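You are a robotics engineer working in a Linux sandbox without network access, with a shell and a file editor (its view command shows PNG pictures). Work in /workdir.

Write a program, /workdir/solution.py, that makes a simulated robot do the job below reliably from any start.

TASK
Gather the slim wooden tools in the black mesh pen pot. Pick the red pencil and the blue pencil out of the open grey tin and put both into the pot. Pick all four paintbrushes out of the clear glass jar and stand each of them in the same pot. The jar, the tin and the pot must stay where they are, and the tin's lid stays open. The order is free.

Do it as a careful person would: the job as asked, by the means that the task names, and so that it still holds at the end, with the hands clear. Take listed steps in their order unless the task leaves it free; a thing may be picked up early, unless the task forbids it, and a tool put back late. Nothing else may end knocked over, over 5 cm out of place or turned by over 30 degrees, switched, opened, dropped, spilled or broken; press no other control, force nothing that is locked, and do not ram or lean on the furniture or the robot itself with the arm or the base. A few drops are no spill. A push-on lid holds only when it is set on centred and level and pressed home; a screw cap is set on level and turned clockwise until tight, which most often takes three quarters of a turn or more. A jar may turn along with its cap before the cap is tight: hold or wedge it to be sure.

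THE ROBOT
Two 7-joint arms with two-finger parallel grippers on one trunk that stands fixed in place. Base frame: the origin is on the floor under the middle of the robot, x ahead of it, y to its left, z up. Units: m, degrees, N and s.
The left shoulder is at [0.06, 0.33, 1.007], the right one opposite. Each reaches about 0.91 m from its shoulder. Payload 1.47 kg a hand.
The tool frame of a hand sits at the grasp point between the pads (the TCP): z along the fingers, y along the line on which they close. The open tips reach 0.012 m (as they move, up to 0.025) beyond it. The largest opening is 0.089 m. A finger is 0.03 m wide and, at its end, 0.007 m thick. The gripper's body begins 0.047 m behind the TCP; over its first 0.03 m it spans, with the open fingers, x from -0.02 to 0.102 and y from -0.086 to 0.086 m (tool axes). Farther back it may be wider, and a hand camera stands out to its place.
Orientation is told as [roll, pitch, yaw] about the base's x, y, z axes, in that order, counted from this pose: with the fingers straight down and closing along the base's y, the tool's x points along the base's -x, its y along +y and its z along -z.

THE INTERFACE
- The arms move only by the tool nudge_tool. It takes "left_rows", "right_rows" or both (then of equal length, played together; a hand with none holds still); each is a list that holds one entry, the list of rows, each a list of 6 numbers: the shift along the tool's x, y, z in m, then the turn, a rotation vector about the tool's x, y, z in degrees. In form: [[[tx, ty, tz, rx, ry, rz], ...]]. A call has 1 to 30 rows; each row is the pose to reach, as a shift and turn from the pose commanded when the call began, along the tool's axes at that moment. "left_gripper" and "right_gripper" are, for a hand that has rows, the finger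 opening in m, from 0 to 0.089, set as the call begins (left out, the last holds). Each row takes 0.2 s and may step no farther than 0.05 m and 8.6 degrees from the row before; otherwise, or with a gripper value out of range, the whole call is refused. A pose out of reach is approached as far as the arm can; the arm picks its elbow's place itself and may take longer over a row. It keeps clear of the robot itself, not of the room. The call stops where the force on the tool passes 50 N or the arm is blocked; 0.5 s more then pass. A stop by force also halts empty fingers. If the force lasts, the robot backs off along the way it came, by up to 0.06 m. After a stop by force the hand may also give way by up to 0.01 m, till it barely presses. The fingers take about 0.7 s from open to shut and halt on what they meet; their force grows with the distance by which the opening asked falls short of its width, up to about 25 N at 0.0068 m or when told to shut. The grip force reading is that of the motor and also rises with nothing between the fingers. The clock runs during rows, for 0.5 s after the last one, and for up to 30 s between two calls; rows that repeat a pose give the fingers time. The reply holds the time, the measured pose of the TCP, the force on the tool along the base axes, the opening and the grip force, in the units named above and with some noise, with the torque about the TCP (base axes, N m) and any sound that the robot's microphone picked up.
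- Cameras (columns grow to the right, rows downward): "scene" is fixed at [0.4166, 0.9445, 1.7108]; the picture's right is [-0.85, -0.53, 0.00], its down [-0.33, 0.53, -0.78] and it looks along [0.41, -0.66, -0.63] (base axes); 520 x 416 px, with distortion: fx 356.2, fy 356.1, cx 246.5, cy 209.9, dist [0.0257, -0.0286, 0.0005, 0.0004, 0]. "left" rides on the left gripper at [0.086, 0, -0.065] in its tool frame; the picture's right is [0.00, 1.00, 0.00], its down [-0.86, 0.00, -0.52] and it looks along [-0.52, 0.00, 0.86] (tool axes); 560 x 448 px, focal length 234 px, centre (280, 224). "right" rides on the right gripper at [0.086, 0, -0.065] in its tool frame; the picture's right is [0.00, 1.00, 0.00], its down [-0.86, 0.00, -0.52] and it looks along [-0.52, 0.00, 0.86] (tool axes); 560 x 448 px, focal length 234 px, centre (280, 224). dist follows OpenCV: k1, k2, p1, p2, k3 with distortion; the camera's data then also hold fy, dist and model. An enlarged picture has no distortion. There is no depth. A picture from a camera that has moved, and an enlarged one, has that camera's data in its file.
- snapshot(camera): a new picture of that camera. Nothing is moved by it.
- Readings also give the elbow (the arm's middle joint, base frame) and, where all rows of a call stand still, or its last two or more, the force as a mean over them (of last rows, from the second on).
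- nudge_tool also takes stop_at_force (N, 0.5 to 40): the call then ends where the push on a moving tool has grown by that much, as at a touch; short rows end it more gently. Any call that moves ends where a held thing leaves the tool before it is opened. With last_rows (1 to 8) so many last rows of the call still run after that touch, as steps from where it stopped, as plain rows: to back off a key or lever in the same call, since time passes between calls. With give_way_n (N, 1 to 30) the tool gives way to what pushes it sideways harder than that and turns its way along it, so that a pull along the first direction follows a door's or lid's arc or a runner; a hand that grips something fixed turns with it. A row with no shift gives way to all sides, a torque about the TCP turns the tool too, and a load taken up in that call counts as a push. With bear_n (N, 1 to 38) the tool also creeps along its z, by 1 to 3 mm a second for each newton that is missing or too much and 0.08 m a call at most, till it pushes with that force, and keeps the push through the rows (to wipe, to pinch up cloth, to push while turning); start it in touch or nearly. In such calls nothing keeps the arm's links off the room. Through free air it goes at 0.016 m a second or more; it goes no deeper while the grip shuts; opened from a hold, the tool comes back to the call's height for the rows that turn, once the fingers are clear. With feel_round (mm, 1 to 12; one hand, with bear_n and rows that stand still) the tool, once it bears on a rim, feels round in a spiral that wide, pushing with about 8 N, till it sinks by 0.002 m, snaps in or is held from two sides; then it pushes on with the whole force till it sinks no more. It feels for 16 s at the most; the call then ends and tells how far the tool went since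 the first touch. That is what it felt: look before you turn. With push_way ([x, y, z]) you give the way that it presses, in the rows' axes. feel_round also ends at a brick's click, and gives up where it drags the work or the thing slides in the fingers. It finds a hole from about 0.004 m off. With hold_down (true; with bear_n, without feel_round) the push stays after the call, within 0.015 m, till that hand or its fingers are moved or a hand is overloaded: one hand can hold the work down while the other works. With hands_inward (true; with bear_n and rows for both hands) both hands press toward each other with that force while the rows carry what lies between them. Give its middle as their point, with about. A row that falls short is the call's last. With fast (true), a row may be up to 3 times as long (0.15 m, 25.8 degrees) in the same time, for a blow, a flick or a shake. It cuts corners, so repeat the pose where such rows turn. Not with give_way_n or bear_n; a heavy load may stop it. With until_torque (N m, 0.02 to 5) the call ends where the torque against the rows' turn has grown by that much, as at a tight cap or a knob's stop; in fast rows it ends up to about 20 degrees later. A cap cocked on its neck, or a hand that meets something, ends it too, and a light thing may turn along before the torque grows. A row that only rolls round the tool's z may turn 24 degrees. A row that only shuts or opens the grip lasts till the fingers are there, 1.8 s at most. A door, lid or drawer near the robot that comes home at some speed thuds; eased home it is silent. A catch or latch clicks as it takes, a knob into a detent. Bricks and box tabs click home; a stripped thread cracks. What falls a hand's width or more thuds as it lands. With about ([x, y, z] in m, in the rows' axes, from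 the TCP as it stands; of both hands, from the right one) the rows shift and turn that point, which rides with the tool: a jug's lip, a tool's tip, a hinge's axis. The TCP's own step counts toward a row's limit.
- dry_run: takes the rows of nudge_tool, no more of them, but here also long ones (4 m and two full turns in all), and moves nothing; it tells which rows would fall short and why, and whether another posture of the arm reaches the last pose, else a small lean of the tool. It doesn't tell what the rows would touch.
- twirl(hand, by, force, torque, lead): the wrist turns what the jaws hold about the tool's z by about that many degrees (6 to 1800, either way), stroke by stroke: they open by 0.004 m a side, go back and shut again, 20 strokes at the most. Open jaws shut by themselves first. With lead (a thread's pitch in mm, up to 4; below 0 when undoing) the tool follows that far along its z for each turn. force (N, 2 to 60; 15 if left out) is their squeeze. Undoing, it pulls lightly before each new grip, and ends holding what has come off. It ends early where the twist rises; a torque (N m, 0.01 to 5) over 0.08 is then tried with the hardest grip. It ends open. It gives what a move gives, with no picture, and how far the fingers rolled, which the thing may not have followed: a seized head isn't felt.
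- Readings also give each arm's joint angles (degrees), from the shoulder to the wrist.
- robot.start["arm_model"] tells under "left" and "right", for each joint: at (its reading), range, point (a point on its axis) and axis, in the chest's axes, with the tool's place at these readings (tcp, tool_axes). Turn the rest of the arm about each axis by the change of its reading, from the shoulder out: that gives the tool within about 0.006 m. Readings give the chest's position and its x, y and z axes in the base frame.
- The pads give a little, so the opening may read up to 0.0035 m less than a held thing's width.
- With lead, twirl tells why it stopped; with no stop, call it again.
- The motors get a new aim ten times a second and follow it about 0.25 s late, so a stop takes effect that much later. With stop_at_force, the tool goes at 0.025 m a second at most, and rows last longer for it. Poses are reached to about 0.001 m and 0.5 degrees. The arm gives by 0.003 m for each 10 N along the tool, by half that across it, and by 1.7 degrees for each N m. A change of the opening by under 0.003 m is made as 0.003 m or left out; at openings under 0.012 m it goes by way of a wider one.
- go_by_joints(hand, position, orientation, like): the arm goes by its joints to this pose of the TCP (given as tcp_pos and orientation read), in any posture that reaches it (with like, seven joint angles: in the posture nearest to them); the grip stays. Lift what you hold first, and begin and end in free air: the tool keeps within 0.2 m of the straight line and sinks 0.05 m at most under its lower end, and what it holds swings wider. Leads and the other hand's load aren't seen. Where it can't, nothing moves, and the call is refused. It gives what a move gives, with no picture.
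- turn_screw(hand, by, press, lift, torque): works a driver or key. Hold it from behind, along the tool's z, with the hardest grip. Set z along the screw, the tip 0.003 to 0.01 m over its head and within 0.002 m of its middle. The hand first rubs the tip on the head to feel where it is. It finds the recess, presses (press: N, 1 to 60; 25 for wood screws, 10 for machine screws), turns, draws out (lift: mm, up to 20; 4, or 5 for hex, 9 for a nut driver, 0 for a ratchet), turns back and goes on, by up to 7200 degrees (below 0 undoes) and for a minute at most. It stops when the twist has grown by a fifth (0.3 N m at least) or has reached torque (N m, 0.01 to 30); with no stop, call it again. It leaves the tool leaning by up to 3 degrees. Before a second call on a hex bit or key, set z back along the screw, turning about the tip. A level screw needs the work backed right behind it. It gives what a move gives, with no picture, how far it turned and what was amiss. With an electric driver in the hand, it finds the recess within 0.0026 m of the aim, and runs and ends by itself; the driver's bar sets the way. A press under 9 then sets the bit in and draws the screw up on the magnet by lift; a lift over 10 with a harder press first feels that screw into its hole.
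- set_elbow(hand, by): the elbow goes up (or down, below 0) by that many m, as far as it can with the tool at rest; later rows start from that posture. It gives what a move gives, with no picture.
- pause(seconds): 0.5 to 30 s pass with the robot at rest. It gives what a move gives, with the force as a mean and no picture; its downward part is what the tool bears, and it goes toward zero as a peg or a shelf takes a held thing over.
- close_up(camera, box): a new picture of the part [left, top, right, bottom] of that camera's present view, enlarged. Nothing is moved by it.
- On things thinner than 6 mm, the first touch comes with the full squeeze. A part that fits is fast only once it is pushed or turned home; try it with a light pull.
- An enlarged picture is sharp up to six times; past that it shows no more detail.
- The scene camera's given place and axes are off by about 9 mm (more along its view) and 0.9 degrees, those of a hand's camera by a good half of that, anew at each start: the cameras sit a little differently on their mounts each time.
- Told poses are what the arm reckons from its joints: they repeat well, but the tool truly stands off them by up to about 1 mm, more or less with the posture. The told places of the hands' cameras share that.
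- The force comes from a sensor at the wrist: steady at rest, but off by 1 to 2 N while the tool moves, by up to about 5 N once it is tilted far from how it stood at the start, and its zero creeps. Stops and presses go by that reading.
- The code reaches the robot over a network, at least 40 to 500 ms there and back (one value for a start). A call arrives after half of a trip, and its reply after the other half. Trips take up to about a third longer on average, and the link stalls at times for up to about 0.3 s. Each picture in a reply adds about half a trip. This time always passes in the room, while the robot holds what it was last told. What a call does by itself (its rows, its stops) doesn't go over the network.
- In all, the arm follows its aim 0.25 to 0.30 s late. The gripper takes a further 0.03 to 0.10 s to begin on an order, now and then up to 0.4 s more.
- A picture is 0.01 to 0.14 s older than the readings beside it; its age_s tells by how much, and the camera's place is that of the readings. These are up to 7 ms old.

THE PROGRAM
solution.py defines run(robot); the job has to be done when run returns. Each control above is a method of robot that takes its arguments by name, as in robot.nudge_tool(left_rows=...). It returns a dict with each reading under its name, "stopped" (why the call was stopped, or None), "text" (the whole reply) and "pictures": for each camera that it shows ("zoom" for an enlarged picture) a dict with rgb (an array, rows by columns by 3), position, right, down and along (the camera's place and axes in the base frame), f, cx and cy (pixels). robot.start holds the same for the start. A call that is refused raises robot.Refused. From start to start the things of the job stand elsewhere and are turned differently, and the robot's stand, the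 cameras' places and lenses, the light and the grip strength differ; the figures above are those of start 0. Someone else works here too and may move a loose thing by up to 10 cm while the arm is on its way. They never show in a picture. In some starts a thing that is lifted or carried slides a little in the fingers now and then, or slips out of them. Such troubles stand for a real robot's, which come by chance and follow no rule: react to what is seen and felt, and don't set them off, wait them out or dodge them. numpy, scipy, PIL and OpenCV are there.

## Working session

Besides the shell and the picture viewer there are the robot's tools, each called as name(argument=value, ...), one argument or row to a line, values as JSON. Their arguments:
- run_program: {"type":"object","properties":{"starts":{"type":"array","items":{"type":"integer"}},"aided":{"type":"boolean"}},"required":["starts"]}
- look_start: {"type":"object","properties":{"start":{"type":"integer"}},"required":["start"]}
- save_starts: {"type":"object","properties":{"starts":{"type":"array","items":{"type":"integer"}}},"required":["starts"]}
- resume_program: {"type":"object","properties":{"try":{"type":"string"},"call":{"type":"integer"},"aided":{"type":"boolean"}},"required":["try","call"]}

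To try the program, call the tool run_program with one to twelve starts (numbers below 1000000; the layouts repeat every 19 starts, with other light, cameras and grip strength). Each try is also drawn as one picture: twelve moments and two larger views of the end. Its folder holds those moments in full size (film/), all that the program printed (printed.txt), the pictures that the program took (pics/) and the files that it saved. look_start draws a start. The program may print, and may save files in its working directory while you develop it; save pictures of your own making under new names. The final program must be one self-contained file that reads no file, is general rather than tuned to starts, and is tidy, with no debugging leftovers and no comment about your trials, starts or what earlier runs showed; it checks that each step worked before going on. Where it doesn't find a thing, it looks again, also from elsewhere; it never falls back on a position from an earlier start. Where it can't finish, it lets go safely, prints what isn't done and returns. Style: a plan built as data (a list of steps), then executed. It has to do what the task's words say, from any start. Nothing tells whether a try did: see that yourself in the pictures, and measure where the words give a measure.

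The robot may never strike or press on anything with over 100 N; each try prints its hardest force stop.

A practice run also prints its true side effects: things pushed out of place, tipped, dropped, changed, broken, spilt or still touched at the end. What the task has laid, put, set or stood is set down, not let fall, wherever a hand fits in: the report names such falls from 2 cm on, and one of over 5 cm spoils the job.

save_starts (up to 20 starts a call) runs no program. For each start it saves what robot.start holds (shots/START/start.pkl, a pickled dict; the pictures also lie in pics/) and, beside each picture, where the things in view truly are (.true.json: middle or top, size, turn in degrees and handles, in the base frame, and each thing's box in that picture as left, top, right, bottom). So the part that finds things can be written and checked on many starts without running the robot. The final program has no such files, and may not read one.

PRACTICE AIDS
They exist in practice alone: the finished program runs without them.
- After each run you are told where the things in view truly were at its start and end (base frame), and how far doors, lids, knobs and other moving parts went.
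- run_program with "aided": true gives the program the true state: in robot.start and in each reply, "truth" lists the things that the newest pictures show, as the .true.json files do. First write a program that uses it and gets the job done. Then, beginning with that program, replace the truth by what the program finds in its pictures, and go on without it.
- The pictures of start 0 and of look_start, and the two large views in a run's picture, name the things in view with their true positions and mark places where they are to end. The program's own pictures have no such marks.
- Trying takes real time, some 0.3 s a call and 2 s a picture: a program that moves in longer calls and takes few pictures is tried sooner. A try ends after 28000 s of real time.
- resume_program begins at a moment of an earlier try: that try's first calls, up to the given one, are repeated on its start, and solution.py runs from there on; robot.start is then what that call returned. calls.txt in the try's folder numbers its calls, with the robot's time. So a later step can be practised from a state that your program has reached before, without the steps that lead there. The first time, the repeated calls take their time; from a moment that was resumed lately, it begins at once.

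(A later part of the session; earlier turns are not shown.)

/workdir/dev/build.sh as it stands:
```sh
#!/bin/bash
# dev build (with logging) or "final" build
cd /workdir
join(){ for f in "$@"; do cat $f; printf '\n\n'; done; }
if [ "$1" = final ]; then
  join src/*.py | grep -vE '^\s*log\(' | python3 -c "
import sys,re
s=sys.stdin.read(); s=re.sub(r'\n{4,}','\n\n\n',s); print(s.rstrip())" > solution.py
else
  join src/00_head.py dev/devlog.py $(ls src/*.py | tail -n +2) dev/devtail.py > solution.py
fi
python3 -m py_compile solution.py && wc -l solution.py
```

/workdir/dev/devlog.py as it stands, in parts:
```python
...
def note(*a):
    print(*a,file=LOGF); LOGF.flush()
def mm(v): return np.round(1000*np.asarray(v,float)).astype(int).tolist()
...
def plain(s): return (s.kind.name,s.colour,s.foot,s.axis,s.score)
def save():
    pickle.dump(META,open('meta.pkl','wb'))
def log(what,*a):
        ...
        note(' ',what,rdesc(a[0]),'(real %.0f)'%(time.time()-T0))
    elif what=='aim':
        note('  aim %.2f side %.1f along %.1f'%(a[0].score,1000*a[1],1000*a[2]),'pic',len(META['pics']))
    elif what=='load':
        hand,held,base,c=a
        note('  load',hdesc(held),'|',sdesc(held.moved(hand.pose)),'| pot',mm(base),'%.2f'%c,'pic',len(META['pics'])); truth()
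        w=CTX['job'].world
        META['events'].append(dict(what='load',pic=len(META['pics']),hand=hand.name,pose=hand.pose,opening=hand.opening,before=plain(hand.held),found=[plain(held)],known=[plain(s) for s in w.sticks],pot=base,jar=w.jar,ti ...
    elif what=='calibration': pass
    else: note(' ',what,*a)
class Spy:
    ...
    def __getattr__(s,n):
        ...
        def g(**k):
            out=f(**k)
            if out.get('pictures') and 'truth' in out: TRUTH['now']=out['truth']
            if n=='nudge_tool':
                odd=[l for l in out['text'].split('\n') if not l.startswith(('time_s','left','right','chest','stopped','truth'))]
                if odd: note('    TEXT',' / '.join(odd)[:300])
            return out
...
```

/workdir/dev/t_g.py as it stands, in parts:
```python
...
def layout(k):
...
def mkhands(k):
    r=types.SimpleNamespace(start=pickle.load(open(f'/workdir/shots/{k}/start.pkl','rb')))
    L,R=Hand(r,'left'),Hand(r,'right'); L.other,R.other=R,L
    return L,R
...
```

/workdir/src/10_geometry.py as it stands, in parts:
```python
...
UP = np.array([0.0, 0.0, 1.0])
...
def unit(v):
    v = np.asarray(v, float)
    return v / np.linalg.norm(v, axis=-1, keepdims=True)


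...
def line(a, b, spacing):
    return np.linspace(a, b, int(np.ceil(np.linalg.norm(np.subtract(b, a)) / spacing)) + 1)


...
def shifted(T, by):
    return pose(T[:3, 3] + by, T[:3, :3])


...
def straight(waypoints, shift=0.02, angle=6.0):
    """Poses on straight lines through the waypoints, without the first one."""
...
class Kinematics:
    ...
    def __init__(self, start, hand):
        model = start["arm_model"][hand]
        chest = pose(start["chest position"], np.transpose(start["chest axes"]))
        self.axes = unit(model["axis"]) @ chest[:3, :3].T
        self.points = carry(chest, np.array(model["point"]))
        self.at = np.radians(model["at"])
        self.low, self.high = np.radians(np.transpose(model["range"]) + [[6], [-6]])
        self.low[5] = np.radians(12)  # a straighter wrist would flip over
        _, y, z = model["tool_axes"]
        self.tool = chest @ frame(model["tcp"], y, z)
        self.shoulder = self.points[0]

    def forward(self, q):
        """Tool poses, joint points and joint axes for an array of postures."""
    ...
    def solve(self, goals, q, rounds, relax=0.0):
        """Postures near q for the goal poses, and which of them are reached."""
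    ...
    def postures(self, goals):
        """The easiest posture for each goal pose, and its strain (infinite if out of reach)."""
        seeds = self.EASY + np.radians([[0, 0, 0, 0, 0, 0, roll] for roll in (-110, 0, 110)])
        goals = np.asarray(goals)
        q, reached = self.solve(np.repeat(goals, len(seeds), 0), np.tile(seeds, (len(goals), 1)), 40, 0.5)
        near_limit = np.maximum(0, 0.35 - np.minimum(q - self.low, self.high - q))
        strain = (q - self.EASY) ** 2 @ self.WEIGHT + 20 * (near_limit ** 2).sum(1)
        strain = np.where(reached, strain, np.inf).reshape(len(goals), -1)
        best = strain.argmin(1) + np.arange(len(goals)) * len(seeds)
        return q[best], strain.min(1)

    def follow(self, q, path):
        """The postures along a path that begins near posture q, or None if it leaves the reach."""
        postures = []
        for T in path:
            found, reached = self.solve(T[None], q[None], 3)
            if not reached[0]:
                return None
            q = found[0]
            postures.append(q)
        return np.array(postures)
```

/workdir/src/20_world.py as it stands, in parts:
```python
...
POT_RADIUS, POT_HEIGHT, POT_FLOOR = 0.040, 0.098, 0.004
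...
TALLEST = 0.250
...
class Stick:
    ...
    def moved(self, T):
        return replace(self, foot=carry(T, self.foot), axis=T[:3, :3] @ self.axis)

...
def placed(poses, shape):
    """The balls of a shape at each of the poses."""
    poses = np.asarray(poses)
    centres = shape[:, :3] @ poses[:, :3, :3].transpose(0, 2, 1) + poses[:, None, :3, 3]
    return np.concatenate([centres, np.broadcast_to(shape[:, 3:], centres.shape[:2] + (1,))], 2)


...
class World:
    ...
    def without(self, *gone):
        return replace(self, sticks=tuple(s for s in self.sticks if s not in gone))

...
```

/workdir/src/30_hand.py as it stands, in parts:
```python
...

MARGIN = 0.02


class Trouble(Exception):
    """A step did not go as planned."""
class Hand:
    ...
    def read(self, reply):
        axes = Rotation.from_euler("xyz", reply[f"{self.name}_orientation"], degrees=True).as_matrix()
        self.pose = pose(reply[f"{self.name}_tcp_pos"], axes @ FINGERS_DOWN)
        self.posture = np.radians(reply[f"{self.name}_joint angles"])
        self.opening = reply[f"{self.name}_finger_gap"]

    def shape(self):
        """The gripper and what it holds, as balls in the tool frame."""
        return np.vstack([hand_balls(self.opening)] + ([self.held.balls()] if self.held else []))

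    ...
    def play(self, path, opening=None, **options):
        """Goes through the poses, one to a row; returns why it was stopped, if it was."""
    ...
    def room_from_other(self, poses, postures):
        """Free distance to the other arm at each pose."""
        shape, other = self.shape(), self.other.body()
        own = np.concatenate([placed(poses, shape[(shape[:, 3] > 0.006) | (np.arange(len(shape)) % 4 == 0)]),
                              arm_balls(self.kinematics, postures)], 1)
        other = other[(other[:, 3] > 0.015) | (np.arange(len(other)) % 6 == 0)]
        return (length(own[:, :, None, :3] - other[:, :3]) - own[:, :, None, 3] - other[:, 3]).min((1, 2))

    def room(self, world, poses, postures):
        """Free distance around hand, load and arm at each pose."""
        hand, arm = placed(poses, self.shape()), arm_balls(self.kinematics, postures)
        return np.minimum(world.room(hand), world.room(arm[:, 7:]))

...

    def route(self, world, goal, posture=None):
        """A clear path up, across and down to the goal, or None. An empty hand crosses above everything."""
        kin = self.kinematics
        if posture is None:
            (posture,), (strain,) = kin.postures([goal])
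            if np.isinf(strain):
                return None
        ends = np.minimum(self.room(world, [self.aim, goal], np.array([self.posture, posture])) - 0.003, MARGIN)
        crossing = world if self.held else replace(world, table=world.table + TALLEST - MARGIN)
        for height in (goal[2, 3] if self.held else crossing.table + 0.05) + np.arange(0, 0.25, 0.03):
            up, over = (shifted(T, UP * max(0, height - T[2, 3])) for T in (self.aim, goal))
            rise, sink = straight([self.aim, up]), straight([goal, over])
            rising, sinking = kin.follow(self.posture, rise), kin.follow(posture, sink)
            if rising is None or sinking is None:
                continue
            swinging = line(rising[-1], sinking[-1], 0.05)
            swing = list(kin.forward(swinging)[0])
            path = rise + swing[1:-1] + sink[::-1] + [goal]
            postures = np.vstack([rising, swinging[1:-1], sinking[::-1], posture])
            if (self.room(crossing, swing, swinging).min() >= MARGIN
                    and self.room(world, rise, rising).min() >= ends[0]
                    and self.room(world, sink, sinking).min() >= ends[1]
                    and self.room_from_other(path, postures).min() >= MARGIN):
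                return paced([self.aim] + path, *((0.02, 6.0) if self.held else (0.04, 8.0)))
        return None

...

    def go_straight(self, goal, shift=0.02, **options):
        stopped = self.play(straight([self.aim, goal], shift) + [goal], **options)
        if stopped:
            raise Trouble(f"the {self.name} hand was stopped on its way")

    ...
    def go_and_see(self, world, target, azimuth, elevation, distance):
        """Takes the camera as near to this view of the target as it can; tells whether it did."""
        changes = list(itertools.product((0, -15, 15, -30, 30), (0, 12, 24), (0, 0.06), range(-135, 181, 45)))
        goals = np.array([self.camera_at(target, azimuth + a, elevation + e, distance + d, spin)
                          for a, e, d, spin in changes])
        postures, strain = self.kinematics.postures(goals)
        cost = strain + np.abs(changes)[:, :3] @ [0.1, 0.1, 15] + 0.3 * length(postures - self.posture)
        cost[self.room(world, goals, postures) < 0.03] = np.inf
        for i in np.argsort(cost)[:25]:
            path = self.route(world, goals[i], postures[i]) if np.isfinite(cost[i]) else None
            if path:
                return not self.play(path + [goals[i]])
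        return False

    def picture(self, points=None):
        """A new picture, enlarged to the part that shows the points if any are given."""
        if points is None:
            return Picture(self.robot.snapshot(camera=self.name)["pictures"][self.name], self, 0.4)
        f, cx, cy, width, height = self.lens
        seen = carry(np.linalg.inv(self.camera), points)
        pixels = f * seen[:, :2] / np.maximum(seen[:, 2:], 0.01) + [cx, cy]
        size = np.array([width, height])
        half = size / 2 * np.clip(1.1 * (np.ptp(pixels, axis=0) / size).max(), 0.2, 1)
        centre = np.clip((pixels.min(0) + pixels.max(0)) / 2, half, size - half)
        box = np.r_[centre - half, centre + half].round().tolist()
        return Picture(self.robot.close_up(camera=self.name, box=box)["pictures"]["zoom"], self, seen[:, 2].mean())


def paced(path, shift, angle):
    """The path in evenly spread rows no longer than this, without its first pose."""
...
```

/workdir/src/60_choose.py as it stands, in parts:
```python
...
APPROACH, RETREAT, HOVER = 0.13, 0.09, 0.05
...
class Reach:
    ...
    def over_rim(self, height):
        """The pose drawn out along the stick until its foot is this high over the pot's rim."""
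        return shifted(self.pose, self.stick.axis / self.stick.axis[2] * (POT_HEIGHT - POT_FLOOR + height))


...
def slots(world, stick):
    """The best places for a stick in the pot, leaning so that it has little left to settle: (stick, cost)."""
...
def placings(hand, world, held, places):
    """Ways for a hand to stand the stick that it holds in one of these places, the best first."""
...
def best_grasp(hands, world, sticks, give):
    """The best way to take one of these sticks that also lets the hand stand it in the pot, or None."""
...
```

```bash
cd /workdir && python3 - <<'EOF'
p='/workdir/src/10_geometry.py'; s=open(p).read()
s=s.replace("        self.low[5] = np.radians(12)  # a straighter wrist would flip over\n","")
s=s.replace('''        near_limit = np.maximum(0, 0.35 - np.minimum(q - self.low, self.high - q))
''','''        near_limit = np.maximum(0, 0.35 - np.minimum(q - self.low, self.high - q))
        near_limit[:, 5] = np.maximum(0, 0.55 - q[:, 5])   # a nearly straight wrist may flip over
''')
old=s[s.index("        postures = []\n        for T in path:"):]
new='''        postures, reached = self.solve(np.array(path), np.tile(q, (len(path), 1)), 8)
        return postures if reached.all() else None
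'''
s=s.replace(old,new).replace("The postures along a path that begins","The postures along a short path that begins")
s=s.replace("strain = np.where(reached, strain, np.inf)","strain = np.where(reached & (q[:, 5] > 0.15), strain, np.inf)")
open(p,'w').write(s)

p='/workdir/src/30_hand.py'; s=open(p).read()
old=s[s.index("    def route(self, world, goal, posture=None):"):s.index("    def go_straight(")]
new='''    def leads(self, world, open_air, start, posture):
        """Straight ways from a pose up and back into the open air: (poses, postures), the shortest first."""
        home = unit((self.kinematics.shoulder - start[:3, 3]) * [1, 1, 0])
        needed = min(self.room(world, [start], posture[None])[0] - 0.003, MARGIN)
        for up, back in LEADS:
            path = straight([start, shifted(start, up * UP + back * home)])
            if open_air.room(placed(path[-1:], self.shape()))[0] >= MARGIN:
                postures = self.kinematics.follow(posture, path)
                if postures is not None and self.room(world, path, postures).min() >= needed:
                    yield path, postures

    def route(self, world, goal, posture):
        """A clear path to the goal, or None. Where it can, it crosses above anything that may have been moved."""
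        for above in (POT_HEIGHT + 0.005 if self.held else TALLEST - MARGIN, 0.0):
            open_air = replace(world, table=world.table + above)
            outs, ins = (list(itertools.islice(self.leads(world, open_air, *end), 6))
                         for end in ((self.aim, self.posture), (goal, posture)))
            for i, j in sorted(itertools.product(range(len(outs)), range(len(ins))), key=sum):
                (rise, rising), (sink, sinking) = outs[i], ins[j]
                swinging = line(rising[-1], sinking[-1], 0.05)
                swing = list(self.kinematics.forward(swinging)[0])
                path, postures = rise + swing + sink[::-1], np.vstack([rising, swinging, sinking[::-1]])
                if (self.room(open_air, swing, swinging).min() >= MARGIN
                        and self.room_from_other(path[::2], postures[::2]).min() >= MARGIN):
                    return paced([self.aim] + path + [goal], *((0.02, 6.0) if self.held else (0.04, 8.0)))
        return None

    def raise_elbow(self):
        """The elbow sags as the arm moves; the plans count on its being up."""
        (easy,), _ = self.kinematics.postures([self.pose])
        wanted, now = self.kinematics.forward(np.array([easy, self.posture]))[1][:, 3, 2]
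        if wanted - now > 0.015:
            reply = self.robot.set_elbow(hand=self.name, by=float(wanted - now))
            self.read(reply)
            log("play", self, reply, self.aim)

    def try_travel(self, world, goal, posture):
        """Goes to the goal if there is a clear way; tells whether there was."""
        path = self.route(world, goal, posture)
        if path is None:
            return False
        if self.play(path + [goal]):
            raise Trouble(f"the {self.name} hand was stopped on its way")
        self.raise_elbow()
        return True

    def travel(self, world, goal):
        self.raise_elbow()
        (posture,), (strain,) = self.kinematics.postures([goal])
        if np.isinf(strain) or not self.try_travel(world, goal, posture):
            log("noroute", self, world, goal)
            raise Trouble(f"there is no clear way for the {self.name} hand")

'''
s=s.replace(old,new)
old=s[s.index("        for i in np.argsort(cost)[:25]:"):s.index("    def picture(self")]
new='''        return any(self.try_travel(world, goals[i], postures[i]) for i in np.argsort(cost)[:12] if np.isfinite(cost[i]))

'''
s=s.replace(old,new)
s=s.replace('''        changes = list(itertools.product((0, -15, 15, -30, 30), (0, 12, 24), (0, 0.06), range(-135, 181, 45)))
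''','''        self.raise_elbow()
        changes = list(itertools.product((0, -15, 15, -30, 30), (0, 12, 24), (0, 0.06), range(-135, 181, 45)))
''')
s=s.replace('''        cost[self.room(world, goals, postures) < 0.03] = np.inf
''','''        cost[np.minimum(self.room(world, goals, postures), self.room_from_other(goals, postures)) < 0.03] = np.inf
''')
s=s.replace("MARGIN = 0.02\n","MARGIN = 0.02\nLEADS = sorted(itertools.product((0.0, 0.03, 0.07, 0.11, 0.16, 0.22), (0.0, 0.05, 0.11)), key=sum)   # up, back\n")
open(p,'w').write(s)
p='/workdir/dev/devlog.py'; s=open(p).read()
s=s.replace("    elif what=='calibration': pass","""    elif what=='noroute':
        hand,w,goal=a
        META['events'].append(dict(what='noroute',pic=len(META['pics']),hand=hand.name,goal=goal,known=[plain(s) for s in w.sticks],pot=w.pot,jar=w.jar,tin=w.tin,table=w.table,
            hands={h.name:(h.aim,h.posture,h.opening,h.held and plain(h.held)) for h in (hand,hand.other)})); save()
    elif what=='calibration': pass""")
s=s.replace("if n=='nudge_tool':","if n in('nudge_tool','set_elbow'):").replace("                if odd: note(","                if n=='set_elbow': note('    ELBOW',round(k['by'],3))\n                if odd: note(")
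open(p,'w').write(s)
EOF
cat > /tmp/t.py <<'EOF'
import sys; sys.argv=['x']
exec(open('/workdir/dev/t_g.py').read())
def setq(h,q,opening=0.022):
    h.posture=np.radians(q); h.pose=h.aim=h.kinematics.forward(h.posture[None])[0][0]; h.opening=opening
def why(h,w,goal):
    t0=time.time(); p=h.route(w,goal,h.kinematics.postures([goal])[0][0]); print(time.time()-t0,p and [mm(T[:3,3]) for T in p[::3]])
w=layout(0); L,R=mkhands(0); setq(L,[13,-6,8,125,-26,40,0],0.088); setq(R,[-11,-59,-8,147,29,59,71],0.088)
g=best_grasp((L,R),w,w.sticks[:1],0.002); why(L,w,g.back(APPROACH))
w=layout(1); L,R=mkhands(1); setq(R,[76,-21,-68,100,25,49,-55],0.0076); setq(L,[21,-62,-16,149,9,51,91])
g=best_grasp((L,R),w,w.sticks[2:3],0.002); R.held=g.held; w=w.without(g.stick)
p=next(placings(R,w,g.held,slots(w,g.stick))); why(R,w,p.over_rim(HOVER))
R.play=lambda *a,**k:None; R.raise_elbow=lambda:None; R.held=None
t0=time.time(); print(R.go_and_see(w,w.jar+UP*.14,10,45,.32),time.time()-t0)
EOF
python3 /tmp/t.py; dev/build.sh
```

```text
0.13770341873168945 [[564, 184, 1051], [592, 184, 1122], [644, 182, 1105], [671, 179, 1070], [672, 178, 957]]
0.09964585304260254 [[626, -247, 1262], [623, -200, 1295], [624, -143, 1308], [628, -86, 1301], [635, -33, 1277], [645, 13, 1242], [657, 50, 1199], [673, 76, 1149]]
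True 0.3817257881164551
1660 solution.py
```

```bash
cd /workdir && ls && wc -l src/* solution.py && cat src/00_head* src/10_geometry* src/20_world*
```

```text
__pycache__
dev
pics
runs
shots
solution.py
src
start0
    12 src/00_head.py
   155 src/10_geometry.py
   212 src/20_world.py
   183 src/30_hand.py
   207 src/40_picture.py
   162 src/50_find.py
   138 src/55_sticks.py
   177 src/60_choose.py
   318 src/70_job.py
  1660 solution.py
  3224 total
"""Gathers the pencils from the tin and the paintbrushes from the jar in the pen pot."""

import copy
import itertools
from dataclasses import dataclass, replace
from functools import cached_property

import cv2
import numpy as np
from scipy import ndimage, optimize
from scipy.spatial.transform import Rotation

# ---------------------------------------------------------------- geometry

UP = np.array([0.0, 0.0, 1.0])
FINGERS_DOWN = np.diag([-1.0, 1.0, -1.0])


def unit(v):
    v = np.asarray(v, float)
    return v / np.linalg.norm(v, axis=-1, keepdims=True)


def length(v):
    return np.linalg.norm(v, axis=-1)


def level(azimuth):
    """Horizontal unit vector at this azimuth (degrees)."""
    a = np.radians(azimuth)
    return np.stack([np.cos(a), np.sin(a), np.zeros_like(a)], -1)


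def azimuth_of(v):
    return np.degrees(np.arctan2(v[..., 1], v[..., 0]))


def turn(axis, degrees):
    return Rotation.from_rotvec(unit(axis) * np.radians(degrees)).as_matrix()


def angle_between(a, b):
    return np.degrees(np.arccos(np.clip(unit(a) @ unit(b), -1, 1)))


def across(axis):
    """Two unit vectors square to the axis and to each other."""
    u = unit(np.cross(axis, UP if abs(axis[2]) < 0.9 else [1.0, 0.0, 0.0]))
    return u, np.cross(axis, u)


def line(a, b, spacing):
    return np.linspace(a, b, int(np.ceil(np.linalg.norm(np.subtract(b, a)) / spacing)) + 1)


def ring(centre, radius, count):
    return centre + radius * level(np.arange(count) * 360.0 / count)


def pose(position, axes):
    T = np.eye(4)
    T[:3, :3], T[:3, 3] = axes, position
    return T


def frame(position, y, z):
    """Pose with its z axis along z and its y axis as near to y as can be."""
    z = unit(z)
    x = unit(np.cross(y, z))
    return pose(position, np.column_stack([x, np.cross(z, x), z]))


def shifted(T, by):
    return pose(T[:3, 3] + by, T[:3, :3])


def carry(T, points):
    return points @ T[:3, :3].T + T[:3, 3]


def step_between(A, B):
    """Shift (m) and turn (degrees) from pose A to pose B, in A's axes."""
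    D = np.linalg.inv(A) @ B
    return np.r_[D[:3, 3], Rotation.from_matrix(D[:3, :3]).as_rotvec(degrees=True)]


def stepped(A, step):
    return A @ pose(step[:3], Rotation.from_rotvec(step[3:], degrees=True).as_matrix())


def straight(waypoints, shift=0.02, angle=6.0):
    """Poses on straight lines through the waypoints, without the first one."""
    path = []
    for A, B in zip(waypoints, waypoints[1:]):
        step = step_between(A, B)
        n = int(max(1, np.ceil(length(step[:3]) / shift), np.ceil(length(step[3:]) / angle)))
        path += [stepped(A, step * (i + 1) / n) for i in range(n)]
    return path


def pointing(position, heading, tilt, spin=0.0):
    """Fingers tilted from straight down toward the heading; at spin 0 the camera is on top."""
    axes = turn(UP, heading) @ turn([0, 1, 0], -tilt) @ FINGERS_DOWN @ turn(UP, 180 + spin)
    return pose(position, axes)


class Kinematics:
    """One arm's joints, for foreseeing which poses it reaches and where its links go."""

    EASY = np.radians([15, 0, 0, 70, 0, 50, 0])
    WEIGHT = np.array([0.4, 0.3, 1.0, 0.1, 0.6, 0.1, 0.25])

    def __init__(self, start, hand):
        model = start["arm_model"][hand]
        chest = pose(start["chest position"], np.transpose(start["chest axes"]))
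        self.axes = unit(model["axis"]) @ chest[:3, :3].T
        self.points = carry(chest, np.array(model["point"]))
        self.at = np.radians(model["at"])
        self.low, self.high = np.radians(np.transpose(model["range"]) + [[6], [-6]])
        _, y, z = model["tool_axes"]
        self.tool = chest @ frame(model["tcp"], y, z)
        self.shoulder = self.points[0]

    def forward(self, q):
        """Tool poses, joint points and joint axes for an array of postures."""
        R, t = np.broadcast_to(np.eye(3), (len(q), 3, 3)), np.zeros((len(q), 3))
        points, axes = [], []
        for axis, point, by in zip(self.axes, self.points, (q - self.at).T):
            points.append(R @ point + t)
            axes.append(R @ axis)
            R = R @ Rotation.from_rotvec(by[:, None] * axis).as_matrix()
            t = points[-1] - R @ point
        T = np.tile(np.eye(4), (len(q), 1, 1))
        T[:, :3, :3], T[:, :3, 3] = R @ self.tool[:3, :3], R @ self.tool[:3, 3] + t
        return T, np.stack(points, 1), np.stack(axes, 1)

    def solve(self, goals, q, rounds, relax=0.0):
        """Postures near q for the goal poses, and which of them are reached."""
        for i in range(rounds + 1):
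            T, points, axes = self.forward(q)
            twist = Rotation.from_matrix(goals[:, :3, :3] @ T[:, :3, :3].transpose(0, 2, 1))
            miss = np.hstack([goals[:, :3, 3] - T[:, :3, 3], 0.3 * twist.as_rotvec()])
            if i == rounds:
                return q, length(miss) < 0.002
            J = np.concatenate([np.cross(axes, T[:, None, :3, 3] - points), 0.3 * axes], 2)
            inverse = J @ np.linalg.inv(J.transpose(0, 2, 1) @ J + 1e-4 * np.eye(6))
            drift = (relax if i < rounds - 4 else 0.0) * self.WEIGHT * (self.EASY - q)
            dq = drift + np.einsum("nij,nj->ni", inverse, miss - np.einsum("nij,ni->nj", J, drift))
            dq /= np.maximum(1, np.abs(dq).max(1, keepdims=True) / 0.35)
            q = np.clip(q + dq, self.low, self.high)

    def postures(self, goals):
        """The easiest posture for each goal pose, and its strain (infinite if out of reach)."""
        seeds = self.EASY + np.radians([[0, 0, 0, 0, 0, 0, roll] for roll in (-110, 0, 110)])
        goals = np.asarray(goals)
        q, reached = self.solve(np.repeat(goals, len(seeds), 0), np.tile(seeds, (len(goals), 1)), 40, 0.5)
        near_limit = np.maximum(0, 0.35 - np.minimum(q - self.low, self.high - q))
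        near_limit[:, 5] = np.maximum(0, 0.55 - q[:, 5])   # a nearly straight wrist may flip over
        strain = (q - self.EASY) ** 2 @ self.WEIGHT + 20 * (near_limit ** 2).sum(1)
        strain = np.where(reached & (q[:, 5] > 0.15), strain, np.inf).reshape(len(goals), -1)
        best = strain.argmin(1) + np.arange(len(goals)) * len(seeds)
        return q[best], strain.min(1)

    def follow(self, q, path):
        """The postures along a short path that begins near posture q, or None if it leaves the reach."""
        postures, reached = self.solve(np.array(path), np.tile(q, (len(path), 1)), 8)
        return postures if reached.all() else None
# ---------------------------------------------------------------- the things and the room they take

POT_RADIUS, POT_HEIGHT, POT_FLOOR = 0.040, 0.098, 0.004
JAR_RADIUS, JAR_HEIGHT = 0.032, 0.150
TIN_DEPTH, TIN_WIDTH, TIN_HEIGHT, TIN_FLOOR = 0.129, 0.189, 0.054, 0.002
LID_ANGLE, LID_DEPTH, LID_WIDTH, LID_THICKNESS = 105.0, 0.134, 0.193, 0.011
TALLEST = 0.250


@dataclass(frozen=True)
class Kind:
    """A sort of tool. Distances run from its foot, the end that goes down into the pot."""
    name: str
    count: int
    length: float
    radius: float
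    profile: tuple   # distances, and the radii there
    paint: tuple     # where the painted shaft begins and ends
    mark: tuple      # the material that tells its ends apart, and where that begins and ends
    grips: tuple     # good places to hold it
    colours: tuple


PENCIL = Kind("pencil", 2, 0.173, 0.0038, profile=((0.0, 0.159, 0.173), (0.0038, 0.0038, 0.001)),
              paint=(0.023, 0.159), mark=("red", 0.0, 0.009), grips=(0.128, 0.116, 0.140), colours=("red", "blue"))
BRUSH = Kind("brush", 4, 0.225, 0.0044, profile=((0.0, 0.06, 0.14, 0.165, 0.225), (0.0013, 0.0033, 0.0044, 0.0035, 0.0025)),
             paint=(0.0, 0.165), mark=("bristle", 0.197, 0.221), grips=(0.168, 0.155, 0.180),
             colours=("red", "blue", "black"))


@dataclass(frozen=True, eq=False)
class Stick:
    kind: Kind
    colour: str
    foot: np.ndarray
    axis: np.ndarray
    score: float = 0.0

    def at(self, distance):
        return self.foot + np.multiply.outer(distance, self.axis)

    @property
    def top(self):
        return self.at(self.kind.length)

    @property
    def middle(self):
        return self.at(self.kind.length / 2)

    @property
    def name(self):
        return f"{self.colour} {self.kind.name}"

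    def moved(self, T):
        return replace(self, foot=carry(T, self.foot), axis=T[:3, :3] @ self.axis)

    def balls(self):
        along = line(0.0, self.kind.length, 0.006)
        return np.column_stack([self.at(along), np.interp(along, *self.kind.profile)])

    def distance(self, points):
        """From the points to its surface."""
        along = np.clip((points - self.foot) @ self.axis, 0, self.kind.length)
        return length(points - self.at(along)) - np.interp(along, *self.kind.profile)

    def stands_in(self, base, radius, height):
        """Whether it reaches from low inside this vessel up through its mouth."""
        ends = sorted([self.foot, self.top], key=lambda end: end[2])
        low, way = ends[0] - base, unit(ends[1] - ends[0])
        if way[2] < 0.5 or low[2] > height / 2:
            return False
        return max(length(low[:2]), length((low + way * (height - low[2]) / way[2])[:2])) < radius + 0.008


def balls(centres, radius):
    centres = np.reshape(centres, (-1, 3))
    return np.column_stack([centres, np.full(len(centres), radius)])


def lattice(xs, ys, zs):
    return np.stack(np.meshgrid(xs, ys, zs, indexing="ij"), -1)


def fingertip(opening):
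    """How far the tips reach beyond the TCP; the fingers swing on parallel links."""
    return np.sqrt(0.055 ** 2 - (opening / 2 - 0.009) ** 2) - 0.030


def hand_balls(opening):
    """The gripper as balls in its tool frame."""
    y, z = opening / 2, fingertip(opening)
    knuckle = [[0, y + 0.014, z - 0.050], [0, y + 0.027, z - 0.062], [0, y + 0.045, z - 0.068], [0, 0.046, -0.075]]
    half = np.vstack([
        balls(lattice(np.linspace(-0.0125, 0.0125, 5), [y + 0.0035], z - np.linspace(0.0035, 0.0375, 7)), 0.0035),
        balls(lattice([-0.004, 0.004], [y + 0.0085], z - np.linspace(0.015, 0.040, 4)), 0.005),
        balls(lattice([-0.008, 0, 0.008], [y + 0.009], [z - 0.046, z - 0.060]), 0.007),
        *[balls(line(a, b, 0.007), 0.007) for a, b in zip(knuckle, knuckle[1:])],
        balls(lattice([-0.011, 0.003, 0.017], [0.008, 0.025, 0.041], [-0.056]), 0.011),
        balls(lattice([0.002], [0.008, 0.027], [-0.075]), 0.027),
        balls(lattice([0.0], [0.018], [-0.100, -0.125]), 0.037),
        balls([0, 0.045, -0.163], 0.012)])
    middle = np.vstack([
        balls([[-0.042, 0, -0.090], [-0.042, 0, -0.107], [0.089, 0, -0.080]], 0.021),
        balls(line([0.035, 0, -0.120], [0.075, 0, -0.093], 0.016), 0.010),
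        balls(line([0, 0, -0.160], [0, 0, -0.270], 0.03), 0.042)])
    return np.vstack([half, half * [1, -1, 1, 1], middle])


def placed(poses, shape):
    """The balls of a shape at each of the poses."""
    poses = np.asarray(poses)
    centres = shape[:, :3] @ poses[:, :3, :3].transpose(0, 2, 1) + poses[:, None, :3, 3]
    return np.concatenate([centres, np.broadcast_to(shape[:, 3:], centres.shape[:2] + (1,))], 2)


def arm_balls(kinematics, postures):
    """Upper arm, forearm and wrist as balls for each posture."""
    points = kinematics.forward(postures)[1]
    shoulder, elbow, wrist, flange = (points[:, None, i] for i in (0, 3, 4, 6))
    t = np.linspace(0, 1, 6)[:, None]
    centres = np.concatenate([shoulder + t * (elbow - shoulder), elbow + t * (wrist - elbow), (wrist + flange) / 2], 1)
    radii = np.r_[np.full(7, 0.080), np.full(5, 0.065), 0.040]
    return np.concatenate([centres, np.broadcast_to(radii[:, None], centres.shape[:2] + (1,))], 2)


def box_distance(offsets, half):
    beyond = np.abs(offsets) - half
    return length(np.maximum(beyond, 0)) + np.minimum(beyond.max(-1), 0)


def tube_distance(points, base, radius, height, wall):
    out = length(points[..., :2] - base[:2]) - radius + wall / 2
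    return box_distance(np.stack([out, points[..., 2] - base[2] - height / 2], -1), [wall / 2, height / 2])


def lid_pose(tin):
    """The middle of the lid's open side: z runs up the lid, x toward its back."""
    hinge = pose([TIN_DEPTH / 2, 0, TIN_HEIGHT], turn([0, 1, 0], LID_ANGLE - 90))
    return tin @ hinge @ pose([-0.0075, 0, LID_DEPTH / 2], np.eye(3))


def walls_distance(points, depth, width, height):
    """From points to a rectangle of thin walls that reach this far up and down from it."""
    outline = box_distance(points[..., :2], [depth / 2, width / 2])
    return box_distance(np.stack([outline, points[..., 2]], -1), [0.001, height])


def tin_distance(points, tin):
    on_lid = carry(np.linalg.inv(lid_pose(tin)), points)[..., ::-1] - LID_THICKNESS / 2 * UP
    plate = box_distance(on_lid - LID_THICKNESS / 2 * UP, [LID_DEPTH / 2, LID_WIDTH / 2, 0.001])
    lips = walls_distance(on_lid, LID_DEPTH + 0.002, LID_WIDTH, LID_THICKNESS / 2)
    walls = walls_distance(carry(np.linalg.inv(tin), points), TIN_DEPTH, TIN_WIDTH, TIN_HEIGHT + 0.001)
    return np.minimum(walls, np.minimum(plate, lips))


@dataclass
class World:
    """What is known to stand on the table. The tin's x axis points to its hinge."""
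    table: float = None
    pot: np.ndarray = None
    jar: np.ndarray = None
    tin: np.ndarray = None
    sticks: tuple = ()

    def room(self, shapes, table=True):
        """The least free distance around each set of balls."""
        points, gaps = shapes[..., :3], [np.ones(shapes.shape[:-1])]
        if table:
            gaps.append(points[..., 2] - self.table)
        if self.pot is not None:
            gaps.append(tube_distance(points, self.pot, POT_RADIUS, POT_HEIGHT, 0.003))
        if self.jar is not None:
            gaps.append(tube_distance(points, self.jar, JAR_RADIUS, JAR_HEIGHT, 0.003))
        if self.tin is not None:
            gaps.append(tin_distance(points, self.tin))
        gaps += [stick.distance(points) for stick in self.sticks]
        return (np.min(gaps, 0) - shapes[..., 3]).min(-1)

    def near(self, point, reach):
        """The part of the world that comes within this reach of a point."""
        def within(**part):
            return World(**part).room(balls(point, 0.0), table=False) < reach
        vessels = {name: getattr(self, name) for name in ("pot", "jar", "tin") if within(**{name: getattr(self, name)})}
        return World(self.table, sticks=tuple(s for s in self.sticks if within(sticks=[s])), **vessels)

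    def over_tin(self, point):
        return box_distance(carry(np.linalg.inv(self.tin), point)[:2], [TIN_DEPTH / 2, TIN_WIDTH / 2]) < 0

    def floor(self, point):
        """The height of what lies under a point."""
        return self.table + TIN_FLOOR * self.over_tin(point)

    def in_pot(self, stick):
        return stick.stands_in(self.pot, POT_RADIUS, POT_HEIGHT)

    def in_jar(self, stick):
        return stick.stands_in(self.jar, JAR_RADIUS, JAR_HEIGHT)

    def without(self, *gone):
        return replace(self, sticks=tuple(s for s in self.sticks if s not in gone))

    def plus(self, *new):
        return replace(self, sticks=self.sticks + new)

    @property
    def potted(self):
        return [s for s in self.sticks if self.in_pot(s)]

    def with_pot_at(self, base):
        """The pot takes along what stands in it."""
        shift = pose(base - self.pot, np.eye(3))
        return replace(self.without(*self.potted), pot=base).plus(*[s.moved(shift) for s in self.potted])
```

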